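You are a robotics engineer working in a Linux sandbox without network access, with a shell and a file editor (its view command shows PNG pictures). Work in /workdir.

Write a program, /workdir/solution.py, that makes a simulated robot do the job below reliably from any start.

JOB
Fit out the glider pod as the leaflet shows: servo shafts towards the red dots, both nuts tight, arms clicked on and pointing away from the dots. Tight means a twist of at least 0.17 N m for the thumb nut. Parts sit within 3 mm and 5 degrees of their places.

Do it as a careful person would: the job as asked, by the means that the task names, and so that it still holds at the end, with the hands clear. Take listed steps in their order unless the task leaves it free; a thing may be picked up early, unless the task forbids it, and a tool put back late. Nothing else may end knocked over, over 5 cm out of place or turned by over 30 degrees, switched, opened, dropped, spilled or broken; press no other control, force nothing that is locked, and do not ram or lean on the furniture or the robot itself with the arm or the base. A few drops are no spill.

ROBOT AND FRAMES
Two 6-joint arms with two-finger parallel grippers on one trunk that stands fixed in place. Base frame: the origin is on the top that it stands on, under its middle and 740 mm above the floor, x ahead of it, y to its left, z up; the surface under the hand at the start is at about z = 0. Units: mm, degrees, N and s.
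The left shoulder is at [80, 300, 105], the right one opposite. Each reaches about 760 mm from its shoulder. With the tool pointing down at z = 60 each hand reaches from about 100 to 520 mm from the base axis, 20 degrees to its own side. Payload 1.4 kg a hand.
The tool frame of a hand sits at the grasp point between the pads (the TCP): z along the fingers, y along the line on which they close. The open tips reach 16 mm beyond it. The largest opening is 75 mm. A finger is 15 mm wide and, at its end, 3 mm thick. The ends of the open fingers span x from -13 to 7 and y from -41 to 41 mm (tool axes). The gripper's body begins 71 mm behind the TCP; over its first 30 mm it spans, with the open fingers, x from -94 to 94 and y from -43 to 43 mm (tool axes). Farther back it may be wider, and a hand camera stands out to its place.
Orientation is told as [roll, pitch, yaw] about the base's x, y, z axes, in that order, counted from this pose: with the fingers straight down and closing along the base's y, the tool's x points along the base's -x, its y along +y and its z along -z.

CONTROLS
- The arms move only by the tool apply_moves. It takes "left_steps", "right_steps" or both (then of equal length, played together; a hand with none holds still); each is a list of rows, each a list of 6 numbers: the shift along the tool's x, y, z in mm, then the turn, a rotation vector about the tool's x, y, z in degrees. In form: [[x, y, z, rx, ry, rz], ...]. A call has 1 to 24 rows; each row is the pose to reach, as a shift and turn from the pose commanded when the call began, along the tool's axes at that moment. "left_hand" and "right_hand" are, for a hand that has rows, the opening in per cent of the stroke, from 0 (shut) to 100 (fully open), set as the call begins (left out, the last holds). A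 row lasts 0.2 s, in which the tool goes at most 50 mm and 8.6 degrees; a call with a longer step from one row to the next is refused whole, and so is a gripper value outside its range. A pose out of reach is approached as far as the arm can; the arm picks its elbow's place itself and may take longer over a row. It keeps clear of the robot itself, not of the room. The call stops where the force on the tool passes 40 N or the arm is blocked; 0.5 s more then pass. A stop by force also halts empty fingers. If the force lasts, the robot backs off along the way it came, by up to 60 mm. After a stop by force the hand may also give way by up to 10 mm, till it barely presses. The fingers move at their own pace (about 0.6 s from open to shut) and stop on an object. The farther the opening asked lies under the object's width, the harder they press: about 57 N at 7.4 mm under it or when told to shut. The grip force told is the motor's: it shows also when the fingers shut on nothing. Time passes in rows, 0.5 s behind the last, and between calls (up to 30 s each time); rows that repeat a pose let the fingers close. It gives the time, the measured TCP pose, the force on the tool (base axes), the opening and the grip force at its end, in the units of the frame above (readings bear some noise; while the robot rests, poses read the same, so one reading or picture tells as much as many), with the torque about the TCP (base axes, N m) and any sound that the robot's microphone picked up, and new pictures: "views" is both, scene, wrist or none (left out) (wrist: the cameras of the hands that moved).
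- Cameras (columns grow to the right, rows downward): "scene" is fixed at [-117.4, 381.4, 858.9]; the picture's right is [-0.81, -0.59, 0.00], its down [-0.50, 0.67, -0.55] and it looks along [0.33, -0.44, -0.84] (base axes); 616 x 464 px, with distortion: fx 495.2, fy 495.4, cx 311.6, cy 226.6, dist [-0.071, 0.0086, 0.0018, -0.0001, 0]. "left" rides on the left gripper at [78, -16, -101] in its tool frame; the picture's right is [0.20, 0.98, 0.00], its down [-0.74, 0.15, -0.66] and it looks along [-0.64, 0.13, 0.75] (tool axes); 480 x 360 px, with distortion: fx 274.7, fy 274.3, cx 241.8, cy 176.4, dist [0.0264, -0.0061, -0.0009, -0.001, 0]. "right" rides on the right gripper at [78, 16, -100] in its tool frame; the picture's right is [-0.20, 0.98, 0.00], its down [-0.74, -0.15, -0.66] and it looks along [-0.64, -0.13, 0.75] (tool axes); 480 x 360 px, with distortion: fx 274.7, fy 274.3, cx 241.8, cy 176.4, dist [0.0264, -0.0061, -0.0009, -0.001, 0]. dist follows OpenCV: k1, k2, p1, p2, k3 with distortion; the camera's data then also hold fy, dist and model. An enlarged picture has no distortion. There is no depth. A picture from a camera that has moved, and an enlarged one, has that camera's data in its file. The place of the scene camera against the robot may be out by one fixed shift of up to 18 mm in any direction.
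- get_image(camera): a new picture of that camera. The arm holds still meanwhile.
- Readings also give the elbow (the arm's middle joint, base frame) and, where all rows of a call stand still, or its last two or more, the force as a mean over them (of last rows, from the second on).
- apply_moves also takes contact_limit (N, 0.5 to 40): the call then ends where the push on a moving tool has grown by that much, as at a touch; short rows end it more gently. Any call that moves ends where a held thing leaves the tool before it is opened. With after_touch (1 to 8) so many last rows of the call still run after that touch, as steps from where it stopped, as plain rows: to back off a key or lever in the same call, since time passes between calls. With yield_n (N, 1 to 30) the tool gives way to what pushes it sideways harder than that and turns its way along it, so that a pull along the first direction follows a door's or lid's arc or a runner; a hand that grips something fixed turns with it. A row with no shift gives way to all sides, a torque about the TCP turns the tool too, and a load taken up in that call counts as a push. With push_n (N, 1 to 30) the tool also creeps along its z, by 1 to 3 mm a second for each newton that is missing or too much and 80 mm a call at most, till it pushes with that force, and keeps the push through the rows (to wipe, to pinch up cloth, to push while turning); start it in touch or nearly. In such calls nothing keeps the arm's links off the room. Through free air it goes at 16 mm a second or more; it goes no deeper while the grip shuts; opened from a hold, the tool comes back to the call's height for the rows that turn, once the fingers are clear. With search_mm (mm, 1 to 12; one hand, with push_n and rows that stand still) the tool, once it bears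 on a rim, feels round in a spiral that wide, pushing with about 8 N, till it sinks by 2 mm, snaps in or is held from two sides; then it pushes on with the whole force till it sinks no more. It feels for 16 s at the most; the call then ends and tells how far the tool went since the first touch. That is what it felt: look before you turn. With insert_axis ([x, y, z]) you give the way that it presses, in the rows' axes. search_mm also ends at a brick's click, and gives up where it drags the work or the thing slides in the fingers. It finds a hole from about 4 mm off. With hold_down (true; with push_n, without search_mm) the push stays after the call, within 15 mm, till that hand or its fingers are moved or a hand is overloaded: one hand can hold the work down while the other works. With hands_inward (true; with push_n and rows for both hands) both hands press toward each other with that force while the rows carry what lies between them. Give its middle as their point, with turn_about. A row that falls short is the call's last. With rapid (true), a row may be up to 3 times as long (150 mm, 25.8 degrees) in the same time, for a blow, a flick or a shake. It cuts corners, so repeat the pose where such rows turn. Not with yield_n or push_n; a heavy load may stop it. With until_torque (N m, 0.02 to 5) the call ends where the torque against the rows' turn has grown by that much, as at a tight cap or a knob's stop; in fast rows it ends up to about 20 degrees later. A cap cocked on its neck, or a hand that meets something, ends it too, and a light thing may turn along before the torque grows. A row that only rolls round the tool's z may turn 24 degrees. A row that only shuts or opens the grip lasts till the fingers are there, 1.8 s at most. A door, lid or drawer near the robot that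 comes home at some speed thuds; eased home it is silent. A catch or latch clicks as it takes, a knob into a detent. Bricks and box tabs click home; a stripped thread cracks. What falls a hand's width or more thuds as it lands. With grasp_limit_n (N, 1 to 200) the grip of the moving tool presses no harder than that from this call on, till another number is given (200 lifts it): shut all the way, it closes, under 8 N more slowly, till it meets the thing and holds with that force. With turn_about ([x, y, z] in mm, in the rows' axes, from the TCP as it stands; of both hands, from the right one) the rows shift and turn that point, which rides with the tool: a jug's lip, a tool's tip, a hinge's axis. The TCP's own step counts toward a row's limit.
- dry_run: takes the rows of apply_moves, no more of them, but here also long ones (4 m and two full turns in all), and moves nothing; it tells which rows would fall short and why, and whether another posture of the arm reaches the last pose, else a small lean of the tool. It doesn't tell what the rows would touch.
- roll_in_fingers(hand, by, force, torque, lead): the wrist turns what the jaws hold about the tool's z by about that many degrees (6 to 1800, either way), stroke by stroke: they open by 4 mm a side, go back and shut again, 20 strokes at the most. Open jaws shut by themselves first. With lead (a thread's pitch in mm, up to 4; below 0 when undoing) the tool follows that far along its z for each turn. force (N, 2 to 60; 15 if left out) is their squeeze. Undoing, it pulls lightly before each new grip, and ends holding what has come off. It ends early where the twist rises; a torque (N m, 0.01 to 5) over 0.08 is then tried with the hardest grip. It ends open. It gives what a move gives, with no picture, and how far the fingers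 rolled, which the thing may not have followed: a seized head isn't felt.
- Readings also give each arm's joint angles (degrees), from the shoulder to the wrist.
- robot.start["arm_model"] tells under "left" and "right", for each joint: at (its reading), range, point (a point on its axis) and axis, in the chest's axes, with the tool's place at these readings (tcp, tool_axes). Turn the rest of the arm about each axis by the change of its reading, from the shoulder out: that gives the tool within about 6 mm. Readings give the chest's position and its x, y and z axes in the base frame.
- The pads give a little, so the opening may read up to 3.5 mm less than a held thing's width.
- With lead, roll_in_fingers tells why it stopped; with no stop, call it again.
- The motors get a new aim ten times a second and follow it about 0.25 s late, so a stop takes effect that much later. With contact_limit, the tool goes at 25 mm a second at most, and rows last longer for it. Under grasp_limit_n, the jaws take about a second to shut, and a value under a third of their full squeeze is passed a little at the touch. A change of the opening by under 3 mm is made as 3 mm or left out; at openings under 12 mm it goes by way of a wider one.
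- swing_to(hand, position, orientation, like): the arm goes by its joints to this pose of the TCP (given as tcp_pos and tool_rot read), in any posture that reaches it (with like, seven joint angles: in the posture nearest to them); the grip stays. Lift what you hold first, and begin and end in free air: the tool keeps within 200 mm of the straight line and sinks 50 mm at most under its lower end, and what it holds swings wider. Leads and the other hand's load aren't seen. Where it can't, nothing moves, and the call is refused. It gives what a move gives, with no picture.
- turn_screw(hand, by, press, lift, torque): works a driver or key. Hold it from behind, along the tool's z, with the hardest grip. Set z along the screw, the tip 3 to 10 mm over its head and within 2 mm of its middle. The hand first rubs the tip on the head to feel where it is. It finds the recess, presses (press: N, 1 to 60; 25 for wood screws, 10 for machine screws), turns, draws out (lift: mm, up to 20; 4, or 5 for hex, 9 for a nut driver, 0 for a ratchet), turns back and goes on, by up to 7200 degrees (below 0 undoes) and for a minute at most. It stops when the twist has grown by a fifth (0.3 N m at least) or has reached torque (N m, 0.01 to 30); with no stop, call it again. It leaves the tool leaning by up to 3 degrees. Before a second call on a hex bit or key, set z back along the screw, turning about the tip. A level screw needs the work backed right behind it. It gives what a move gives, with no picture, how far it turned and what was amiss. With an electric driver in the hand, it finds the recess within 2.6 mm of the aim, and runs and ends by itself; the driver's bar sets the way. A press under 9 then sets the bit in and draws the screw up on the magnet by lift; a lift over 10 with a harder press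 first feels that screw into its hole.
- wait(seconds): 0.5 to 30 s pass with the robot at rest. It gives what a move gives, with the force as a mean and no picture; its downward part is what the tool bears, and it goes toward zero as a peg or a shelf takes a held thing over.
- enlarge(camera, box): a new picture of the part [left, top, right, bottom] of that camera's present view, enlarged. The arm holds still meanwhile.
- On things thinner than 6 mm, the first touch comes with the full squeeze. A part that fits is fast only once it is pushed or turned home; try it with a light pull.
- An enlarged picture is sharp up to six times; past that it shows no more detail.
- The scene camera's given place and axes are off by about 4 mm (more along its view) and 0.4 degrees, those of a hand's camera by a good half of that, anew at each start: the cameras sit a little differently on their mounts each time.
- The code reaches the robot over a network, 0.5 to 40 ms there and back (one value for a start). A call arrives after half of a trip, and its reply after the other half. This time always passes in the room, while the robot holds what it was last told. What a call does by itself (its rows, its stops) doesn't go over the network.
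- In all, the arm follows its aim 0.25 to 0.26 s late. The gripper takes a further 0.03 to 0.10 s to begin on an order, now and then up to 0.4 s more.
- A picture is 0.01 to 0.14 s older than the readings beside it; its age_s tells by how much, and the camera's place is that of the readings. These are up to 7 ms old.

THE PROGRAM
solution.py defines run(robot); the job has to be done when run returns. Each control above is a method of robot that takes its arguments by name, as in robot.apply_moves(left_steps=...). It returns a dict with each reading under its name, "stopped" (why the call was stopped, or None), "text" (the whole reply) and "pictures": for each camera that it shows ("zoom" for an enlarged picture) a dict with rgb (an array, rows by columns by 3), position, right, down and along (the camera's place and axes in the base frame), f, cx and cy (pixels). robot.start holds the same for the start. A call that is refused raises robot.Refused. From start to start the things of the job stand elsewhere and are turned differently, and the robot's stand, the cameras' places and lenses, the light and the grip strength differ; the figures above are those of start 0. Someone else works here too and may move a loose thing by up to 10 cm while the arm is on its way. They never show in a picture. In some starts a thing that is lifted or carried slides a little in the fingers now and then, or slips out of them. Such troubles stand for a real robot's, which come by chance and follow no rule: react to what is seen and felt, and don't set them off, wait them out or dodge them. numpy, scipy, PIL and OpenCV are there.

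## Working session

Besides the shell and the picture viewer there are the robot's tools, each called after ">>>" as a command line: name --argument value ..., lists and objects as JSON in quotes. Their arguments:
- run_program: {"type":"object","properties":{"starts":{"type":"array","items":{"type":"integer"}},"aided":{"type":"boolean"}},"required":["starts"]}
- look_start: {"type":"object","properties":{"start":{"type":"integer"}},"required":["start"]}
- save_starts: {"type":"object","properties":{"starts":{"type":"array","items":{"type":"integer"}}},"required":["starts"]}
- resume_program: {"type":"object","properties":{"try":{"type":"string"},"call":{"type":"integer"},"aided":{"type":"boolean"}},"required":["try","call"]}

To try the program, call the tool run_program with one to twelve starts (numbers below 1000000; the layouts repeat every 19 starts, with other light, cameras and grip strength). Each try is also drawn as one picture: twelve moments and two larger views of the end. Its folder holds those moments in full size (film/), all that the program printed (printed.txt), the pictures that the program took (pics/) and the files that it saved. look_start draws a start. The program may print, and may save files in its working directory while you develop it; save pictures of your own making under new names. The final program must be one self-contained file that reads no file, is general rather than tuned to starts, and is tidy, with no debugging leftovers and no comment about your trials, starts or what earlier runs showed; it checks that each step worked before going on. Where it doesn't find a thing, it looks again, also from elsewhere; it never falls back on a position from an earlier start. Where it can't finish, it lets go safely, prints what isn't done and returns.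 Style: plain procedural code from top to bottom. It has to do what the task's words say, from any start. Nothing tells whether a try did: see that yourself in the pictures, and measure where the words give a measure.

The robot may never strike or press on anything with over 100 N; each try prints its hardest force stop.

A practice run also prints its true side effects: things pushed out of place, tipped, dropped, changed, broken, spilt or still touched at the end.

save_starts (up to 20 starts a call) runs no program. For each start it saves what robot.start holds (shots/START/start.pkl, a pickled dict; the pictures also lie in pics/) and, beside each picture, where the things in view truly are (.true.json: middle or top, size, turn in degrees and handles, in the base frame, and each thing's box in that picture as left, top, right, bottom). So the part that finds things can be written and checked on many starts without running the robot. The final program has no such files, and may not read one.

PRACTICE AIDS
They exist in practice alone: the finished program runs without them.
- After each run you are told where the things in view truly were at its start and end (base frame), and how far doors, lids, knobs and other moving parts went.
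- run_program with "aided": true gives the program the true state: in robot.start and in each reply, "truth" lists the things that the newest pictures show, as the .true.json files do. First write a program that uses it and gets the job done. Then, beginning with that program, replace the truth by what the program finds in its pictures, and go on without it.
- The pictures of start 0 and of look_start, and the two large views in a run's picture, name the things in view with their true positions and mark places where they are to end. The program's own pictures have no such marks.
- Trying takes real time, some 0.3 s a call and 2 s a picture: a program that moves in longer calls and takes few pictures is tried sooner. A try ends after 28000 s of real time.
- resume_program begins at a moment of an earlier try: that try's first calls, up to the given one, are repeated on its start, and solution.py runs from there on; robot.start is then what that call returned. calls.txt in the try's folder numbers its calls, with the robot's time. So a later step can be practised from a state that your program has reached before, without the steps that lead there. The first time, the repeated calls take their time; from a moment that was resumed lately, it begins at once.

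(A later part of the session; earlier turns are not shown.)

View /workdir/tmp/a.png

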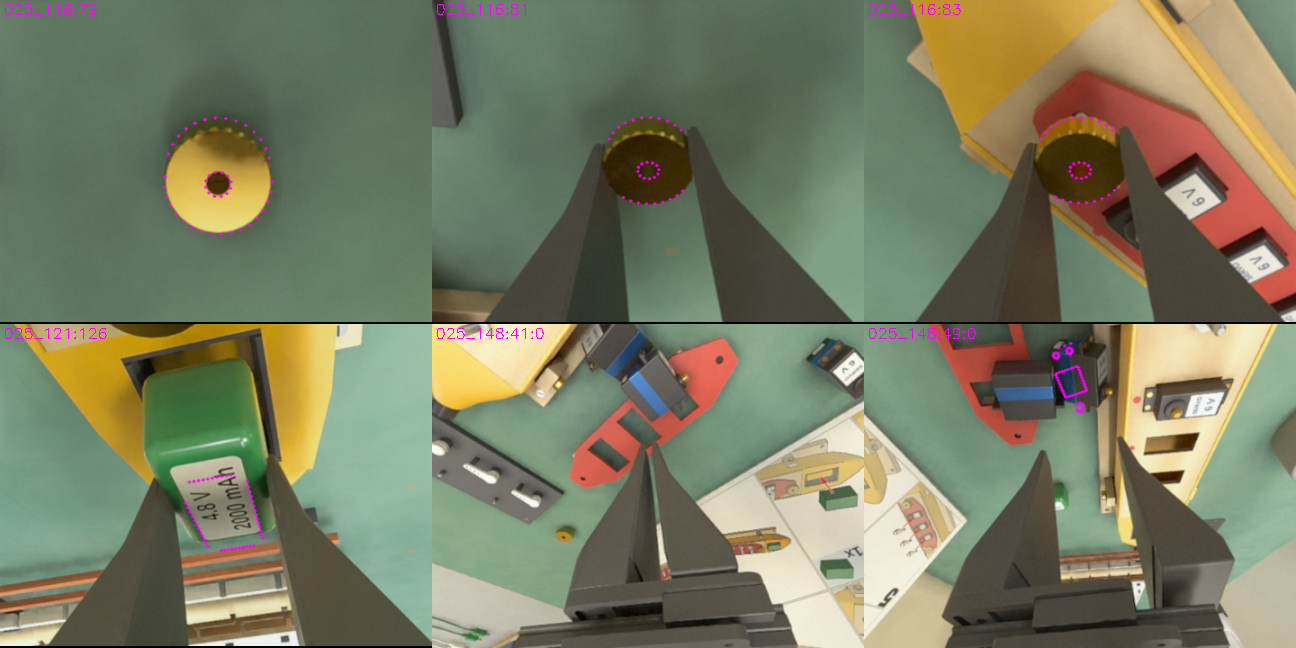

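```bash
cd /workdir && wc -l src/*.py && cat src/a_base.py src/b_edges.py
```

```text
  176 src/a_base.py
  130 src/b_edges.py
  198 src/c_vision.py
  218 src/d_motion.py
  243 src/e_find.py
  230 src/f_handle.py
  172 src/g_fit.py
   87 src/h_main.py
   44 src/x_dev.py
   35 src/x_drop.py
   20 src/x_dry.py
   54 src/x_exp.py
   30 src/x_pos.py
    1 src/x_res.py
 1638 total
"""Fits out the glider pod: servos, clamp frame, thumb nuts, servo arms and battery.

Poses are 4 x 4 matrices in the base frame (mm). A hand has a read pose, which the motors report,
and a true pose, which is worked out from what its camera sees of the pod.
"""
from types import SimpleNamespace

import cv2
import numpy as np
from scipy.ndimage import maximum_filter1d
from scipy.optimize import least_squares
from scipy.spatial.transform import Rotation

inv, norm = np.linalg.inv, np.linalg.norm


# ---------------------------------------------------------------- poses

def shifted(x=0.0, y=0.0, z=0.0, rx=0.0, ry=0.0, rz=0.0):
    """The pose of a shift and a rotation vector in degrees."""
    pose = np.eye(4)
    pose[:3, :3] = cv2.Rodrigues(np.radians([rx, ry, rz]))[0]
    pose[:3, 3] = x, y, z
    return pose


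def as_step(pose):
    """The six numbers that shifted() turns into this pose."""
    return np.r_[pose[:3, 3], Rotation.from_matrix(pose[:3, :3]).as_rotvec(degrees=True)]


def turned_about(point, turn):
    pose = shifted(0, 0, 0, *turn)
    pose[:3, 3] = point - pose[:3, :3] @ point
    return pose


def carried(pose, points):
    return np.asarray(points, float) @ pose[:3, :3].T + pose[:3, 3]


def yaw_of(pose):
    return np.degrees(np.arctan2(pose[1, 0], pose[0, 0]))


def tilt_of(pose):
    return np.degrees(np.arccos(min(1.0, abs(pose[2, 2]))))


def levelled(pose):
    return shifted(*pose[:3, 3], rz=yaw_of(pose))


def raised(pose, height):
    return shifted(z=height) @ pose


def apart(one, other):
    """The level distance between two poses."""
    return norm(one[:2, 3] - other[:2, 3])


def wrapped(angle):
    return (angle + 180) % 360 - 180


DOWN = shifted(ry=180)   # the tool with its fingers down and its camera looking along +x


# ---------------------------------------------------------------- the arms' kinematics

CAMERA_PLACE = {"left": (78.3, -15.8, -100.7), "right": (78.3, 15.8, -100.7)}
# Spread of the errors: six joint offsets, four joints' sag, the base's shift and tilt, the camera's seat.
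ERROR_SPREAD = np.r_[3, 1.5, 1.5, 2, 2, 2.5, 0.2, 0.3, 1.0, 1.0, 16, 16, 4, 0.8, 0.8, 1.5, 0.7, 1.0, [0.3] * 3]


def new_hand(start, name):
    model = start["arm_model"][name]
    real = [i for i, axis in enumerate(model["axis"]) if any(axis)]
    chest = np.array(start["chest position"])
    axes = np.array(model["axis"])[real]
    tool = np.eye(4)
    tool[:3, :3] = Rotation.from_matrix(np.array(model["tool_axes"]).T).as_matrix()
    tool[:3, 3] = chest + model["tcp"]
    hand = SimpleNamespace(
        name=name, side=1 if name == "left" else -1, real=real, tool_at=tool,
        at=np.array(model["at"])[real], limits=np.array(model["range"])[real],
        points=np.array(model["point"])[real] + chest, axes=axes / norm(axes, axis=1)[:, None],
        errors=np.zeros(len(ERROR_SPREAD)), sightings=[], patch=np.eye(4), held=None)
    take_readings(hand, start)
    hand.mount = inv(hand.read) @ stated_camera(start["pictures"][name])
    hand.mount[:3, 3] = CAMERA_PLACE[name]
    return hand


def take_readings(hand, reply):
    hand.read = shifted(*reply[hand.name + "_tcp_pos"])
    hand.read[:3, :3] = Rotation.from_euler("xyz", reply[hand.name + "_tool_rot"], degrees=True).as_matrix()
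    hand.read = hand.read @ DOWN
    hand.joints = np.array(reply[hand.name + "_joint angles"])[hand.real]
    hand.width = reply[hand.name + "_gripper_width"]
    if hand.held:
        hand.held.pose = true_tool(hand) @ hand.held.in_hand


def stated_camera(picture):
    pose = shifted(*picture["position"])
    pose[:3, :3] = Rotation.from_matrix(np.c_[picture["right"], picture["down"], picture["along"]]).as_matrix()
    return pose


def chain(hand, joints):
    """The tool's pose at these joint angles, and a point on each joint's axis and its direction."""
    pose, points, axes = np.eye(4), [], []
    for point, axis, angle in zip(hand.points, hand.axes, joints - hand.at):
        points.append(pose[:3, :3] @ point + pose[:3, 3])
        axes.append(pose[:3, :3] @ axis)
        pose = pose @ turned_about(point, axis * angle)
    return pose @ hand.tool_at, np.array(points), np.array(axes)


def arm_error(posture, errors):
    """What takes a read pose to the true one in this posture, as chain() gives it."""
    tool, points, axes = posture
    weight_at = carried(tool, (-35, 0, -120))
    loads = np.cross(weight_at - points, (0, 0, -0.012))
    angles = errors[:6] + np.r_[0, errors[6:10], 0] * (loads * axes).sum(1)
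    pose = shifted(*errors[10:13]) @ turned_about(points[0], (*errors[13:15], 0))
    for point, axis, angle in zip(points, axes, angles):
        pose = pose @ turned_about(point, axis * angle)
    return pose


def true_pose(hand, posture, read):
    return hand.patch @ arm_error(posture, hand.errors) @ read @ shifted(*hand.errors[15:])


def true_tool(hand):
    return true_pose(hand, chain(hand, hand.joints), hand.read)


def bearing(hand, point):
    """The direction from the arm's base to a point, in degrees."""
    return np.degrees(np.arctan2(point[1] - hand.points[0, 1], point[0] - hand.points[0, 0]))


def solve(hand, pose, margin=3.0):
    """The joint angles that bring the true tool to this pose, or None where they come within the margin of a limit."""
    azimuth = bearing(hand, carried(pose, (-44, 0, 0)))
    roll = wrapped(yaw_of(pose @ DOWN) - azimuth)
    if abs(roll) > 150:
        return None
    joints = np.array([azimuth * hand.axes[0, 2], 25, 85, 60, 90, roll * hand.axes[5, 2]])
    for _ in range(10):
        tool, points, axes = posture = chain(hand, joints)
        now = true_pose(hand, posture, tool)
        miss = np.r_[pose[:3, 3] - now[:3, 3], np.degrees(cv2.Rodrigues(pose[:3, :3] @ now[:3, :3].T)[0][:, 0])]
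        if abs(miss).max() < 0.1:
            inside = (joints > hand.limits[:, 0] + margin) & (joints < hand.limits[:, 1] - margin)
            return joints if inside.all() and 30 < joints[2] < 150 and 25 < joints[4] < 155 else None
        slopes = np.r_[np.radians(np.cross(axes, now[:3, 3] - points)).T, axes.T]
        step = np.linalg.lstsq(slopes, miss, rcond=None)[0]
        joints = joints + step * min(1, 30 / abs(step).max())
    return None


def calibrate(hand):
    """Fits the arm's errors to all places where its camera was found to be."""
    def misses(errors):
        rows = [errors / ERROR_SPREAD]
        for posture, read, seen in hand.sightings:
            miss = as_step(inv(seen) @ arm_error(posture, errors) @ read @ shifted(*errors[15:]))
            rows.append(miss / (0.5, 0.5, 0.5, 0.2, 0.2, 0.15))
        return np.concatenate(rows)
    hand.errors = least_squares(misses, hand.errors, loss="soft_l1", f_scale=2.0, max_nfev=8).x
    hand.patch = np.eye(4)


# ---------------------------------------------------------------- the things' outlines
# An outline is a list of edge points: place, direction along and inward, the height of the edge where its
# wall faces the camera, and the mix of red, green and blue that rises from the outside to the inside.
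# A solid is a box: its pose and its half sizes.

BRIGHT, DARK, ANY = np.ones(3) / 3, -np.ones(3) / 3, np.zeros(3)
RED, BLUE, BRASS = np.array([0.8, -0.8, 0.0]), np.array([-0.25, -0.25, 0.8]), np.array([0.7, 0.0, -0.7])
YELLOW = np.array([0.05, 0.3, -0.9])
DECK = 56.2
POCKETS = (-45, 0, 45)
STUDS = (-90, 90)
BAY = 152


def edge(start, end, height, colour, foot=None, gap=3.0):
    """Points along a level edge that has the inside on its left."""
    start, end = np.array(start, float), np.array(end, float)
    length = norm(end - start)
    count = max(2, round(length / gap))
    dx, dy = (end - start) / length
    return np.array([[*(start + (end - start) * (k + 0.5) / count), height, dx, dy, 0, -dy, dx, 0,
                      height if foot is None else foot, *colour] for k in range(count)])


def polygon(corners, height, colour, foot=None, gap=3.0):
    return np.vstack([edge(a, b, height, colour, foot, gap) for a, b in zip(corners, corners[1:] + corners[:1])])


def box_corners(x, y, half_x, half_y):
    return [(x - half_x, y - half_y), (x + half_x, y - half_y), (x + half_x, y + half_y), (x - half_x, y + half_y)]


def circle(x, y, radius, height, colour, foot=None, count=12, arc=(0, 360)):
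    angles = np.radians(arc[0] + (arc[1] - arc[0]) * (np.arange(count) + 0.5) / count)
    return np.array([[x + radius * c, y + radius * s, height, -s, c, 0, -c, -s, 0,
                      height if foot is None else foot, *colour] for c, s in zip(np.cos(angles), np.sin(angles))])


def ridge(corners, inward, colour, gap=2.0):
    """Points along a line through corners in space."""
    rows = []
    for start, end in zip(np.array(corners[:-1], float), np.array(corners[1:], float)):
        count = max(2, round(norm(end - start) / gap))
        for k in range(count):
            point = start + (end - start) * (k + 0.5) / count
            rows.append([*point, *(end - start) / norm(end - start), *inward, point[2], *colour])
    return np.array(rows)


def solid(xs, ys, zs):
    limits = np.array([xs, ys, zs], float)
    return shifted(*limits.mean(1)), abs(limits[:, 1] - limits[:, 0]) / 2


def finger_outline(width):
    rows = []
    for side in (-1, 1):
        back = [(6.5, side * (width / 2 + y), z) for y, z in ((3.25, 12.4), (5.65, -0.7), (7.9, -12.1), (13.2, -24.6))]
        pad = [(x, side * width / 2, z) for x, z in ((4.5, 15), (-4.3, 14.9), (-6.1, 13), (-16.5, 1.4), (-23.5, -8.4))]
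        rows += [ridge(back, (0, -side, 0), DARK), ridge(pad, (0, side, 0), DARK)]
    return np.vstack(rows)


def finger_sections(width, side):
    """The corners of a finger's cross-sections from its tip up, in the tool frame."""
    return np.array([[(x, side * (width / 2 + y), z) for x in (6.5, rear) for y in (0, thick)]
                     for z, rear, thick in ((15, -5.5, 3), (2, -17, 5.5), (-12, -27, 8), (-25, -34, 13), (-52, -52, 30),
                                            (-72, -60, 30))])


def pod_outline():
    rows = [polygon(box_corners(0, BAY, 18.4, 30), DECK, DARK, gap=5),
            polygon(box_corners(0, 2.5, 35, 112.5), DECK, BLUE, gap=8)]
    for y in POCKETS:
        rows += [polygon(box_corners(0, y, 20.3, 10.3), DECK, DARK), circle(31, y, 2.6, DECK, RED, count=8)]
    return np.vstack(rows + [circle(0, y, 7, DECK + 1.5, BLUE, DECK) for y in STUDS])


def servo_outline():
    rows = [polygon(box_corners(-7.95, 0, 9.55, 8.05), 39.1, BRIGHT, gap=2), circle(10.1, 0, 2.45, 45.3, BRASS, 41.7, count=10)]
    for end in (-1, 1):
        rows += [circle(end * 24, y, 1.85, 29.4, BRASS, count=8) for y in (-4.8, 4.8)]
        for height, up in ((10.7, 1), (20.6, -1)):
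            rows += [ridge([(-17, end * 10.1, height), (17, end * 10.1, height)], (0, 0, up), BLUE, 5),
                     ridge([(end * 20.1, -7, height), (end * 20.1, 7, height)], (0, 0, up), BLUE, 5)]
    return np.vstack(rows)


def frame_outline():
    corners = [(64, -28), (101, -11), (101, 11), (64, 28)]
    rows = [polygon(corners + [(-x, -y) for x, y in corners], 4, RED, 0, gap=6)]
    rows += [polygon(box_corners(x, 0, 10.65, 20.65), 0, -RED, 4, gap=4) for x in POCKETS]
    return np.vstack(rows + [circle(x, 0, 3, 4, DARK, count=8) for x in STUDS])


def nut_outline():
    return np.vstack([circle(0, 0, 12, 13, YELLOW, 5.4, count=32), circle(0, 0, 2.85, 13, ANY)])


def arm_outline():
    rows = [circle(0, 0, 5.8, 9.7, BRIGHT, 0, count=14, arc=(-120, 120)), edge((-27, 1), (-27, -1), 9.5, BRIGHT, 6.5),
            edge((-6, 4.55), (-23, 2.9), 9.5, BRIGHT, 6.5, gap=2), edge((-23, -2.9), (-6, -4.55), 9.5, BRIGHT, 6.5, gap=2)]
    return np.vstack(rows + [circle(x, 0, 0.8, 9.5, DARK, count=4) for x in (-12, -16, -20, -24)])


def battery_outline():
    rows = []
    for end in (-1, 1):
        rows += [edge((end * 21, -end * 6), (end * 21, end * 6), 29, BRIGHT, gap=1.2),
                 edge((end * 18, end * 8.85), (-end * 18, end * 8.85), 29, BRIGHT, gap=2.5)]
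    return np.vstack(rows)


OUTLINES = {"pod": pod_outline(), "servo": servo_outline(), "frame": frame_outline(), "nut": nut_outline(),
            "arm": arm_outline(), "battery": battery_outline()}
SOLIDS = {
    "pod": [solid((-38, 38), (-135, 185), (0, DECK)), solid((-24, 24), (-182, 236), (0, 50)), solid((-56, 56), (-137, 182), (0, 14)),
            solid((-56, 56), (-107, -83), (0, 46)), solid((-56, 56), (88, 112), (0, 46))]
    + [solid((-2.5, 2.5), (y - 2.5, y + 2.5), (DECK, DECK + 18.5)) for y in STUDS],
    "servo": [solid((-20, 20), (-10, 10), (0, 39)), solid((-27, 27), (-8.8, 8.8), (26.8, 29.4)),
              solid((8.5, 11.5), (-1.5, 1.5), (39, 45))],
    "frame": [solid((end * x0, end * x1), (-y, y), (0, 4)) for end in (-1, 1)
              for x0, x1, y in ((9, 36, 28), (54, 70, 28), (70, 86, 22), (86, 101, 15))]
    + [solid((-66, 66), (side * 19, side * 29), (0, 4)) for side in (-1, 1)],
    "nut": [solid((-9, 9), (-9, 9), (0, 13))],
    "arm": [solid((-4.5, 4.5), (-4.5, 4.5), (0, 9.5)), solid((-26, 0), (-3, 3), (6.5, 9.5))],
    "battery": [solid((-26, 26), (-14.5, 14.5), (0, 29))],
}
```

```bash
cd /workdir && cat src/c_vision.py src/d_motion.py
```

```text
# ---------------------------------------------------------------- fitting outlines to pictures

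def pixels(view, points):
    """Where points, given in the camera's frame, lie in its picture."""
    depth = np.maximum(points[..., 2], 1.0)
    x, y = points[..., 0] / depth, points[..., 1] / depth
    k1, k2, p1, p2, _ = view.dist
    r2 = np.minimum(x * x + y * y, 2.0)
    grow = 1 + k1 * r2 + k2 * r2 * r2
    u = x * grow + 2 * p1 * x * y + p2 * (r2 + 2 * x * x)
    v = y * grow + 2 * p2 * x * y + p1 * (r2 + 2 * y * y)
    return np.stack([view.fx * u + view.cx, view.fy * v + view.cy], -1)


def new_view(picture, camera):
    return SimpleNamespace(
        rgb=picture["rgb"].astype(np.float32), camera=camera, fx=picture["f"], fy=picture.get("fy", picture["f"]),
        cx=picture["cx"], cy=picture["cy"], dist=np.asarray(picture.get("dist", np.zeros(5)), float), hidden=None)


def in_sight(view, uv, border=3):
    """Which of these pixels lie in the picture and are not covered by the hand."""
    rows, columns = view.rgb.shape[:2]
    u, v = uv[..., 0], uv[..., 1]
    inside = (u > border) & (u < columns - 1 - border) & (v > border) & (v < rows - 1 - border)
    if view.hidden is not None:
        inside &= ~view.hidden[np.clip(v, 0, rows - 1).astype(int), np.clip(u, 0, columns - 1).astype(int)]
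    return inside


def covered_by_hand(view, tool, width):
    """The part of the picture that the fingers and the gripper's body cover."""
    hulls = [[(x, y, z) for x in (-62, 4) for y in (-70, 70) for z in (-58, -100)]]
    for side in (-1, 1):
        sections = finger_sections(width, side)
        hulls += [np.vstack(pair) for pair in zip(sections, sections[1:])]
    mask = np.zeros(view.rgb.shape[:2], np.uint8)
    for hull in hulls:
        corners = cv2.convexHull(pixels(view, carried(inv(view.camera) @ tool, hull)).astype(np.int32))
        cv2.fillConvexPoly(mask, corners, 1)
    return cv2.dilate(mask, np.ones((round(view.fx / 110) * 2 + 1,) * 2, np.uint8)) > 0


def behind(points, eye, solids):
    """Which points are hidden from the eye by one of the solids."""
    hidden = np.zeros(len(points), bool)
    for pose, half in solids:
        start, end = carried(inv(pose), points), carried(inv(pose), eye)
        way = np.where(abs(end - start) < 1e-6, 1e-6, end - start)
        one, other = (0.7 - half - start) / way, (half - 0.7 - start) / way
        enter, leave = np.minimum(one, other).max(1), np.maximum(one, other).min(1)
        hidden |= (enter < leave) & (leave > 0) & (enter < 1)
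    return hidden


def edge_places(view, outline, pose):
    """The outline's points as the view sees them: in the thing's frame, in pixels, the way inward and pixels per mm."""
    to_camera = inv(view.camera) @ pose
    eye = inv(to_camera)[:3, 3]
    points, along, inward = outline[:, 0:3].copy(), outline[:, 3:6], outline[:, 6:9]
    facing = ((eye - points) * inward).sum(1) < 0
    points[:, 2] = np.where(facing, outline[:, 9], points[:, 2])
    seen = carried(to_camera, points)
    uv = pixels(view, seen)
    tangent = pixels(view, carried(to_camera, points + 0.1 * along)) - uv
    across = tangent[:, ::-1] * (1, -1) / np.maximum(norm(tangent, axis=1), 1e-9)[:, None]
    zoom = ((pixels(view, carried(to_camera, points + 0.1 * inward)) - uv) * across).sum(1) / 0.1
    return points, uv, across * np.sign(zoom)[:, None], abs(zoom)


def visible_part(view, outline, pose, solids):
    points, uv, _, zoom = edge_places(view, outline, pose)
    depth = carried(inv(view.camera) @ pose, points)[:, 2]
    clear = ~behind(carried(pose, points), view.camera[:3, 3], solids)
    return outline[clear & in_sight(view, uv) & (depth > 20) & (zoom * depth > 0.25 * view.fx)]


def find_edges(view, uv, across, colours, reach):
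    """How far inward from each pixel, within its reach, the colour changes most as expected; and by how much."""
    steps = np.linspace(-1, 1, 25)[None] * reach[:, None]
    half = np.maximum(0.9, reach / 10)[:, None]
    sideways = across[:, ::-1] * (1, -1)
    change = 0
    for sign in (1, -1):
        for lane in (-1, 0, 1):
            at = (uv + lane * sideways)[:, None] + across[:, None] * (steps + sign * half)[..., None]
            samples = cv2.remap(view.rgb, at.astype(np.float32), None, cv2.INTER_LINEAR, borderMode=cv2.BORDER_REPLICATE)
            change = change + sign * samples / 3
    rise = np.where(colours.any(1)[:, None], np.einsum("nsc,nc->ns", change, colours), norm(change, axis=2) / 2)
    favoured = rise * (1 - 0.4 * np.linspace(-1, 1, 25) ** 2)
    peak = np.zeros(rise.shape, bool)
    peak[:, 1:-1] = (rise[:, 1:-1] >= rise[:, :-2]) & (rise[:, 1:-1] >= rise[:, 2:])
    best = np.clip(np.argmax(np.where(peak, favoured, -1e9), 1), 1, 23)
    row = np.arange(len(uv))
    before, top, after = rise[row, best - 1], rise[row, best], rise[row, best + 1]
    fine = np.clip(0.5 * (before - after) / np.minimum(before - 2 * top + after, -1e-6), -1, 1)
    return steps[row, best] + fine * reach / 12, np.where(peak[row, best], top, 0)


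def fit(views, outline, guess, spread, reach, solids=(), pivot=np.eye(4)):
    """Moves a thing from its guessed pose till its outline lies on the edges in the views.

    spread tells how far it may be off along and about the axes of the pivot (a pose in its own frame), and
    reach (mm) how far edges are looked for at first. Points behind the solids are left out.
    Gives the pose, the share of the points in sight that found their edge, and their number.
    """
    pose, stiffness = guess, 1 / np.asarray(spread, float) ** 2
    reaches = [reach * 0.6 ** k for k in range(9) if reach * 0.6 ** k > 0.9] + [0.8, 0.8]
    nudges = [pivot @ shifted(*step) @ inv(pivot) for step in np.eye(6) * 0.01]
    parts = [visible_part(view, outline, guess, solids) for view in views]
    for reach in reaches:
        slopes, misses, scales = [], [], []
        for view, part in zip(views, parts):
            if not len(part):
                continue
            points, uv, across, zoom = edge_places(view, part, pose)
            span = np.maximum(reach * zoom, 2.0)
            offset, rise = find_edges(view, uv, across, part[:, 10:13], span)
            good = (rise > 9) & in_sight(view, uv)
            to_camera = inv(view.camera) @ pose
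            moved = [((pixels(view, carried(to_camera @ nudge, points)) - uv) * across).sum(1) / 0.01 for nudge in nudges]
            slopes.append(np.array(moved).T[good])
            misses.append(offset[good])
            scales.append(span[good] / 4)
        if sum(map(len, misses)) < 6:
            return SimpleNamespace(pose=guess, share=0.0, hits=0)
        slopes, misses, scales = np.vstack(slopes), np.concatenate(misses), np.concatenate(scales)
        strayed, step = as_step(inv(guess @ pivot) @ pose @ pivot), np.zeros(6)
        for soften in (3, 2, 1.3, 1, 1):
            weights = 1 / (1 + ((misses - slopes @ step) / (scales * soften)) ** 2) ** 2 / scales ** 2
            step = np.linalg.solve(slopes.T @ (slopes * weights[:, None]) + np.diag(stiffness),
                                   slopes.T @ (weights * misses) - stiffness * strayed)
        pose = pose @ pivot @ shifted(*step) @ inv(pivot)
    hits = int((abs(misses - slopes @ step) < 1.5 * scales).sum())
    return SimpleNamespace(pose=pose, share=hits / sum(map(len, parts)), hits=hits)


# ---------------------------------------------------------------- spotting things in a picture

def on_plane(view, uv, height):
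    """Where the lines of sight through these pixels meet a level plane."""
    matrix = np.array([[view.fx, 0, view.cx], [0, view.fy, view.cy], [0, 0, 1]])
    flat = cv2.undistortPoints(np.asarray(uv, float).reshape(-1, 1, 2), matrix, view.dist)[:, 0]
    rays = np.c_[flat, np.ones(len(flat))] @ view.camera[:3, :3].T
    return view.camera[:3, 3] + rays * ((height - view.camera[2, 3]) / np.minimum(rays[:, 2], -0.05))[:, None]


def whiteness(rgb):
    return rgb.min(2)


def redness(rgb):
    return (rgb[..., 0] - rgb[..., 1]) / (rgb[..., 0] + rgb[..., 1] + 20)


def brassiness(rgb):
    return (rgb[..., 0] - rgb[..., 2]) / (rgb[..., 0] + rgb[..., 2] + 20)


def patches(view, measure, levels, height, size):
    """The poses on the table under level patches or holes of this length and width."""
    values, found = measure(cv2.GaussianBlur(view.rgb, (0, 0), 0.7)), []
    for level in levels:
        for contour in cv2.findContours((values > level).astype(np.uint8), cv2.RETR_LIST, cv2.CHAIN_APPROX_SIMPLE)[0]:
            if cv2.contourArea(contour) < 25 or not in_sight(view, contour[:, 0], 0).all():
                continue
            (x, y), sides, angle = cv2.minAreaRect(on_plane(view, contour, height)[:, :2].astype(np.float32))
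            pose = shifted(x, y, rz=angle if sides[0] > sides[1] else angle + 90)
            fitting = (abs(np.sort(sides)[::-1] - size) < 2 + 0.25 * np.array(size)).all()
            if fitting and norm(view.camera[:2, 3] - (x, y)) < 450 and all(apart(pose, other) > 2 for other in found):
                found.append(pose)
    return found


# How each kind shows: a measure of colour, its levels, the patch's height and size, and the thing's poses from there.
WHITE_LEVELS = (190, 160, 130, 100, 220)
MARKS = {
    "pod": (whiteness, (100, 70, 130), DECK, (40.6, 20.6),
            [shifted(rz=turn) @ shifted(y=y) for turn in (0, 180) for y in POCKETS]),
    "servo": (whiteness, WHITE_LEVELS, 39, (19, 16), [shifted(rz=turn) @ shifted(8) for turn in (0, 90, 180, 270)]),
    "frame": (redness, (0.3,), 2, (41, 20), [shifted(0, y, rz=90) for y in POCKETS]),
    "nut": (brassiness, (0.3, 0.12, 0.5), 11, (26, 23), [shifted()]),
    "arm": (whiteness, WHITE_LEVELS, 8, (34, 14), [shifted(rz=turn) @ shifted(10.5) for turn in (0, 180)]),
    "battery": (whiteness, WHITE_LEVELS, 29, (42, 18), [shifted()]),
}


def spot(view, kind, floor=0, spread=(4, 4, 3, 0.7, 0.7, 8)):
    """The fits of this kind's outline at all patches that could belong to it, standing at the height of the floor."""
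    measure, levels, height, size, offsets = MARKS[kind]
    found = []
    for patch in patches(view, measure, levels, floor + height, size):
        fits = [fit([view], OUTLINES[kind], guess, spread, 4, [(guess @ pose, half) for pose, half in SOLIDS[kind]])
                for guess in (raised(patch @ offset, floor) for offset in offsets)]
        found.append(max(fits, key=lambda one: one.hits * one.share))
    return found


# ---------------------------------------------------------------- moving

CLEAR_HEIGHT = 98   # over everything on the table but the leaflet
FIXTURES = [solid((-50, 50), (-50, 50), (0, 100)), solid((-25, 25), (-25, 25), (0, 900)),
            solid((0, 110), (250, 350), (0, 110)), solid((0, 110), (-350, -250), (0, 110))]
BODY = np.array([(x, y, z) for x in np.linspace(-94, 94, 9) for y in (-43, 0, 43) for z in (-71, -101)])
CELL, MAP_CORNER, MAP_SHAPE = 4.0, np.array([-40.0, -640.0]), (200, 320)
LEVELS = np.arange(0, 90, 10)
BOX = np.array([(x, y, z) for x in (-1, 0, 1) for y in (-1, 1) for z in (-1, 1)])


class Unfinished(Exception):
    """The job can't be carried on."""


def cells_of(points):
    return np.round((np.asarray(points)[..., :2] - MAP_CORNER) / CELL).astype(np.int32)


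def on_map(grid, points):
    cells = np.clip(cells_of(points), 0, np.array(MAP_SHAPE) - 1)
    return grid[cells[..., 0], cells[..., 1]]


def footprint(pose, half):
    """The cells of the map under a solid."""
    corners = cv2.convexHull(np.ascontiguousarray(cells_of(carried(pose, BOX * half))[:, ::-1]))
    return cv2.fillConvexPoly(np.zeros(MAP_SHAPE, np.uint8), corners, 1) > 0


def widened(grid, margin):
    return cv2.dilate(grid, cv2.getStructuringElement(cv2.MORPH_ELLIPSE, (2 * round(margin / CELL) + 1,) * 2))


def solids_of(things):
    return [(thing.pose @ pose, half) for thing in things if thing.state != "doubtful" for pose, half in SOLIDS[thing.kind]]


def hand_points(width, held=None):
    """Points all over the gripper and what it holds, in the tool frame."""
    points = [BODY] + [finger_sections(width, side)[:5].reshape(-1, 3) for side in (-1, 1)]
    if held:
        points += [carried(held.in_hand @ pose, BOX * half) for pose, half in SOLIDS[held.kind]]
    return np.vstack(points)


def clearance(job, points, apart_from=None):
    """How far the nearest of these points is from the things, the robot's fixed parts and the leaning leaflet."""
    least = on_map(job.leaflet_distance, points - 0.45 * points[:, 2:] * (1, 0, 0)).min()
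    for pose, half in FIXTURES + solids_of(t for t in job.things if t is not apart_from and t.state != "held"):
        beyond = abs(carried(inv(pose), points)) - half
        least = min(least, (norm(np.maximum(beyond, 0), axis=1) + np.minimum(beyond.max(1), 0)).min())
    return least


def act(job, hand, rows, opening=None, **options):
    """One call of apply_moves; the opening is in mm."""
    if opening is not None:
        options[hand.name + "_hand"] = float(np.clip(opening / 0.75, 0, 100))
    options[hand.name + "_steps"] = [[float(value) for value in row] for row in rows]
    reply = job.robot.apply_moves(**options)
    take_readings(hand, reply)
    job.heard += [line for line in reply["text"].splitlines() if line.strip().startswith("heard")]
    return reply


def stand(job, hand, rows, opening=None, **options):
    return act(job, hand, np.zeros((rows, 6)), opening, **options)


def trace(job, hand, corners, pace, opening=None, **options):
    """Goes from the first of these poses, where it is, through the others, at most so many mm a row. Tells whether it got to their end."""
    poses = corners[:1]
    for corner in corners[1:]:
        last, step = poses[-1], as_step(inv(poses[-1]) @ corner)
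        count = int(max(norm(step[:3]) / pace, norm(step[3:]) / 7.2)) + 1
        poses += [last @ shifted(*step * (k + 1) / count) for k in range(count)]
    for first in range(0, len(poses) - 1, 24):
        rows = [as_step(inv(poses[first]) @ pose) for pose in poses[first + 1:first + 25]]
        if act(job, hand, rows, opening, **options)["stopped"]:
            return False
    return True


def glide(job, hand, target, pace=12, **options):
    """Takes the true tool straight to a near pose."""
    return trace(job, hand, [true_tool(hand), target], pace, **options)


def rise(job, hand, height, pace=6):
    """Takes the tool straight up, or with a height below 0 down."""
    return glide(job, hand, raised(true_tool(hand), height), pace)


def follow(job, hand, path, opening=None, pace=48, **options):
    """Goes through joint angles row by row."""
    return trace(job, hand, [chain(hand, joints)[0] for joints in [hand.joints] + path], pace, opening, **options)


def passable(job, hand, path):
    """Asks the robot, which keeps its arms off itself and off each other, whether it would go through these joint angles."""
    picked = [path[k] for k in np.unique(np.linspace(0, len(path) - 1, 24).round().astype(int))]
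    rows = [as_step(inv(chain(hand, hand.joints)[0]) @ chain(hand, joints)[0]).tolist() for joints in picked]
    return "fall short" not in job.robot.dry_run(**{hand.name + "_steps": rows})["text"]


def lifted(hand, pose, height=CLEAR_HEIGHT):
    """The joint angles over a pose with hand and load above a height; the tool leans out where the wrist needs it."""
    azimuth = np.radians(bearing(hand, pose[:3, 3]))
    points = hand_points(hand.width, hand.held)
    for lean in range(0, 50, 5):
        leaned = turned_about(carried(pose, (0, 0, 35)), (lean * np.sin(azimuth), -lean * np.cos(azimuth), 0)) @ pose
        joints = solve(hand, raised(leaned, max(0, height - carried(leaned, points)[:, 2].min())), 1.5)
        if joints is not None:
            return joints
    return None


def posed(hand, joints):
    posture = chain(hand, joints)
    return true_pose(hand, posture, posture[0])


def between(hand, start, end):
    """Joint angles row by row from one posture to another, with a soft start and end."""
    poses = [chain(hand, start + (end - start) * share)[0] for share in np.linspace(0, 1, 7)]
    steps = np.array([as_step(inv(a) @ b) for a, b in zip(poses, poses[1:])])
    count = int(6 * max(norm(steps[:, :3], axis=1).max() / 34, norm(steps[:, 3:], axis=1).max() / 6.2)) + 1
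    shares = np.linspace(0, 1, count + 1)[1:]
    return [start + (end - start) * (share - 0.04 * np.sin(2 * np.pi * share)) for share in shares]


def route(job, hand, end):
    """Joint angles row by row: those that lead up, and those that lead across by the freest way and down to the end."""
    points, best = hand_points(75, hand.held), None
    for height, drawn_in in ((0, False), (0, True), (25, False), (25, True)):
        ends = [lifted(hand, posed(hand, joints), CLEAR_HEIGHT + height) for joints in (hand.joints, end)]
        if ends[0] is None or ends[1] is None:
            continue
        if drawn_in:
            ends[1:1] = [np.r_[joints[0], 0, 100, 70, 90, joints[5]] for joints in ends]
        across = [joints for a, b in zip(ends, ends[1:]) for joints in between(hand, a, b)]
        room = min(clearance(job, carried(posed(hand, joints), points)) for joints in across)
        if best is None or room > best[0] + 3:
            best = room, between(hand, hand.joints, ends[0]), across + between(hand, ends[-1], end)
        if room > 12:
            break
    if best is None:
        raise Unfinished("the %s arm finds no way" % hand.name)
    return best[1:]


def terrain(job):
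    """The least height at which a load passes each place."""
    heights = job.heights
    for pose, half in FIXTURES + solids_of(thing for thing in job.things if thing.state != "held"):
        heights = np.maximum(heights, footprint(pose, half) * carried(pose, BOX * half)[:, 2].max())
    return widened(heights, 12) + 14


def tracks(hand, heights, start, end):
    """Level tracks from one place to another, each by way of a third; short ones over the bare table come first."""
    price, found = 0.2 + np.clip((widened(heights, 16) - 20) / 45, 0, 1), []
    for turn in range(-40, 101, 5):
        for radius in range(200, 501, 30):
            corners = np.array([start, carried(shifted(*hand.points[0], rz=-hand.side * turn), (radius, 0, 0))[:2], end])
            lengths = np.r_[0, np.cumsum(norm(np.diff(corners, axis=0), axis=1))]
            along = np.linspace(0, lengths[-1], int(lengths[-1] / 14) + 2)
            track = np.array([np.interp(along, lengths, values) for values in corners.T]).T
            found.append((on_map(price, track).mean() * lengths[-1], track))
    return [track for _, track in sorted(found, key=lambda one: one[0])]


def low_route(job, hand, end):
    """Joint angles row by row that take a load to the end as low as may be, where a fall would do no harm; or None."""
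    heights, points = terrain(job), hand_points(hand.width, hand.held)
    ranked = tracks(hand, heights, true_tool(hand)[:2, 3], posed(hand, end)[:2, 3])
    for track in (ranked[k] for k in (0, 2, 5, 10, 20, 40)):
        poses = [posed(hand, joints) for joints in np.linspace(hand.joints, end, len(track))]
        poses = [shifted(*place, rz=bearing(hand, place) - bearing(hand, pose[:3, 3])) @ shifted(*-pose[:3, 3]) @ pose
                 for pose, place in zip(poses, track)]
        needs = [(on_map(heights, there) - there[:, 2]).max() for there in (carried(pose, points) for pose in poses)]
        path = [lifted(hand, raised(pose, need), 0) for pose, need in zip(poses, maximum_filter1d(needs, 3))] + [end]
        if all(joints is not None and clearance(job, carried(posed(hand, joints), points)) > 6 for joints in path[:-1]):
            if passable(job, hand, path):
                return path
    return None


def travel(job, hand, end, opening=None):
    """Takes the arm to these joint angles; the fingers move once they are clear. Tells whether it got there."""
    if end is None:
        return False
    low = hand.held and low_route(job, hand, end)
    if low:
        return follow(job, hand, low, pace=24)
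    up, onward = route(job, hand, end)
    if opening is None or len(up) < 2 and abs(up[0] - hand.joints).max() < 1:
        return follow(job, hand, up + onward, opening)
    return follow(job, hand, up) and follow(job, hand, onward, opening)


def station(hand, inward, radius, height, roll):
    """The joint angles with the fingers down, by their bearing from the arm's base and their roll, both counted inward."""
    wrist = shifted(*hand.points[0][:2], height, rz=-hand.side * inward) @ shifted(radius + 44, rz=-hand.side * roll)
    return lifted(hand, wrist @ shifted(-44) @ DOWN)


def park(job, hand):
    end = station(hand, -25, 190, 145, 0)
    if end is not None and abs(hand.joints - end).max() > 8:
        travel(job, hand, end)


def park_other(job, hand):
    park(job, job.hands[hand is job.hands[0]])
```

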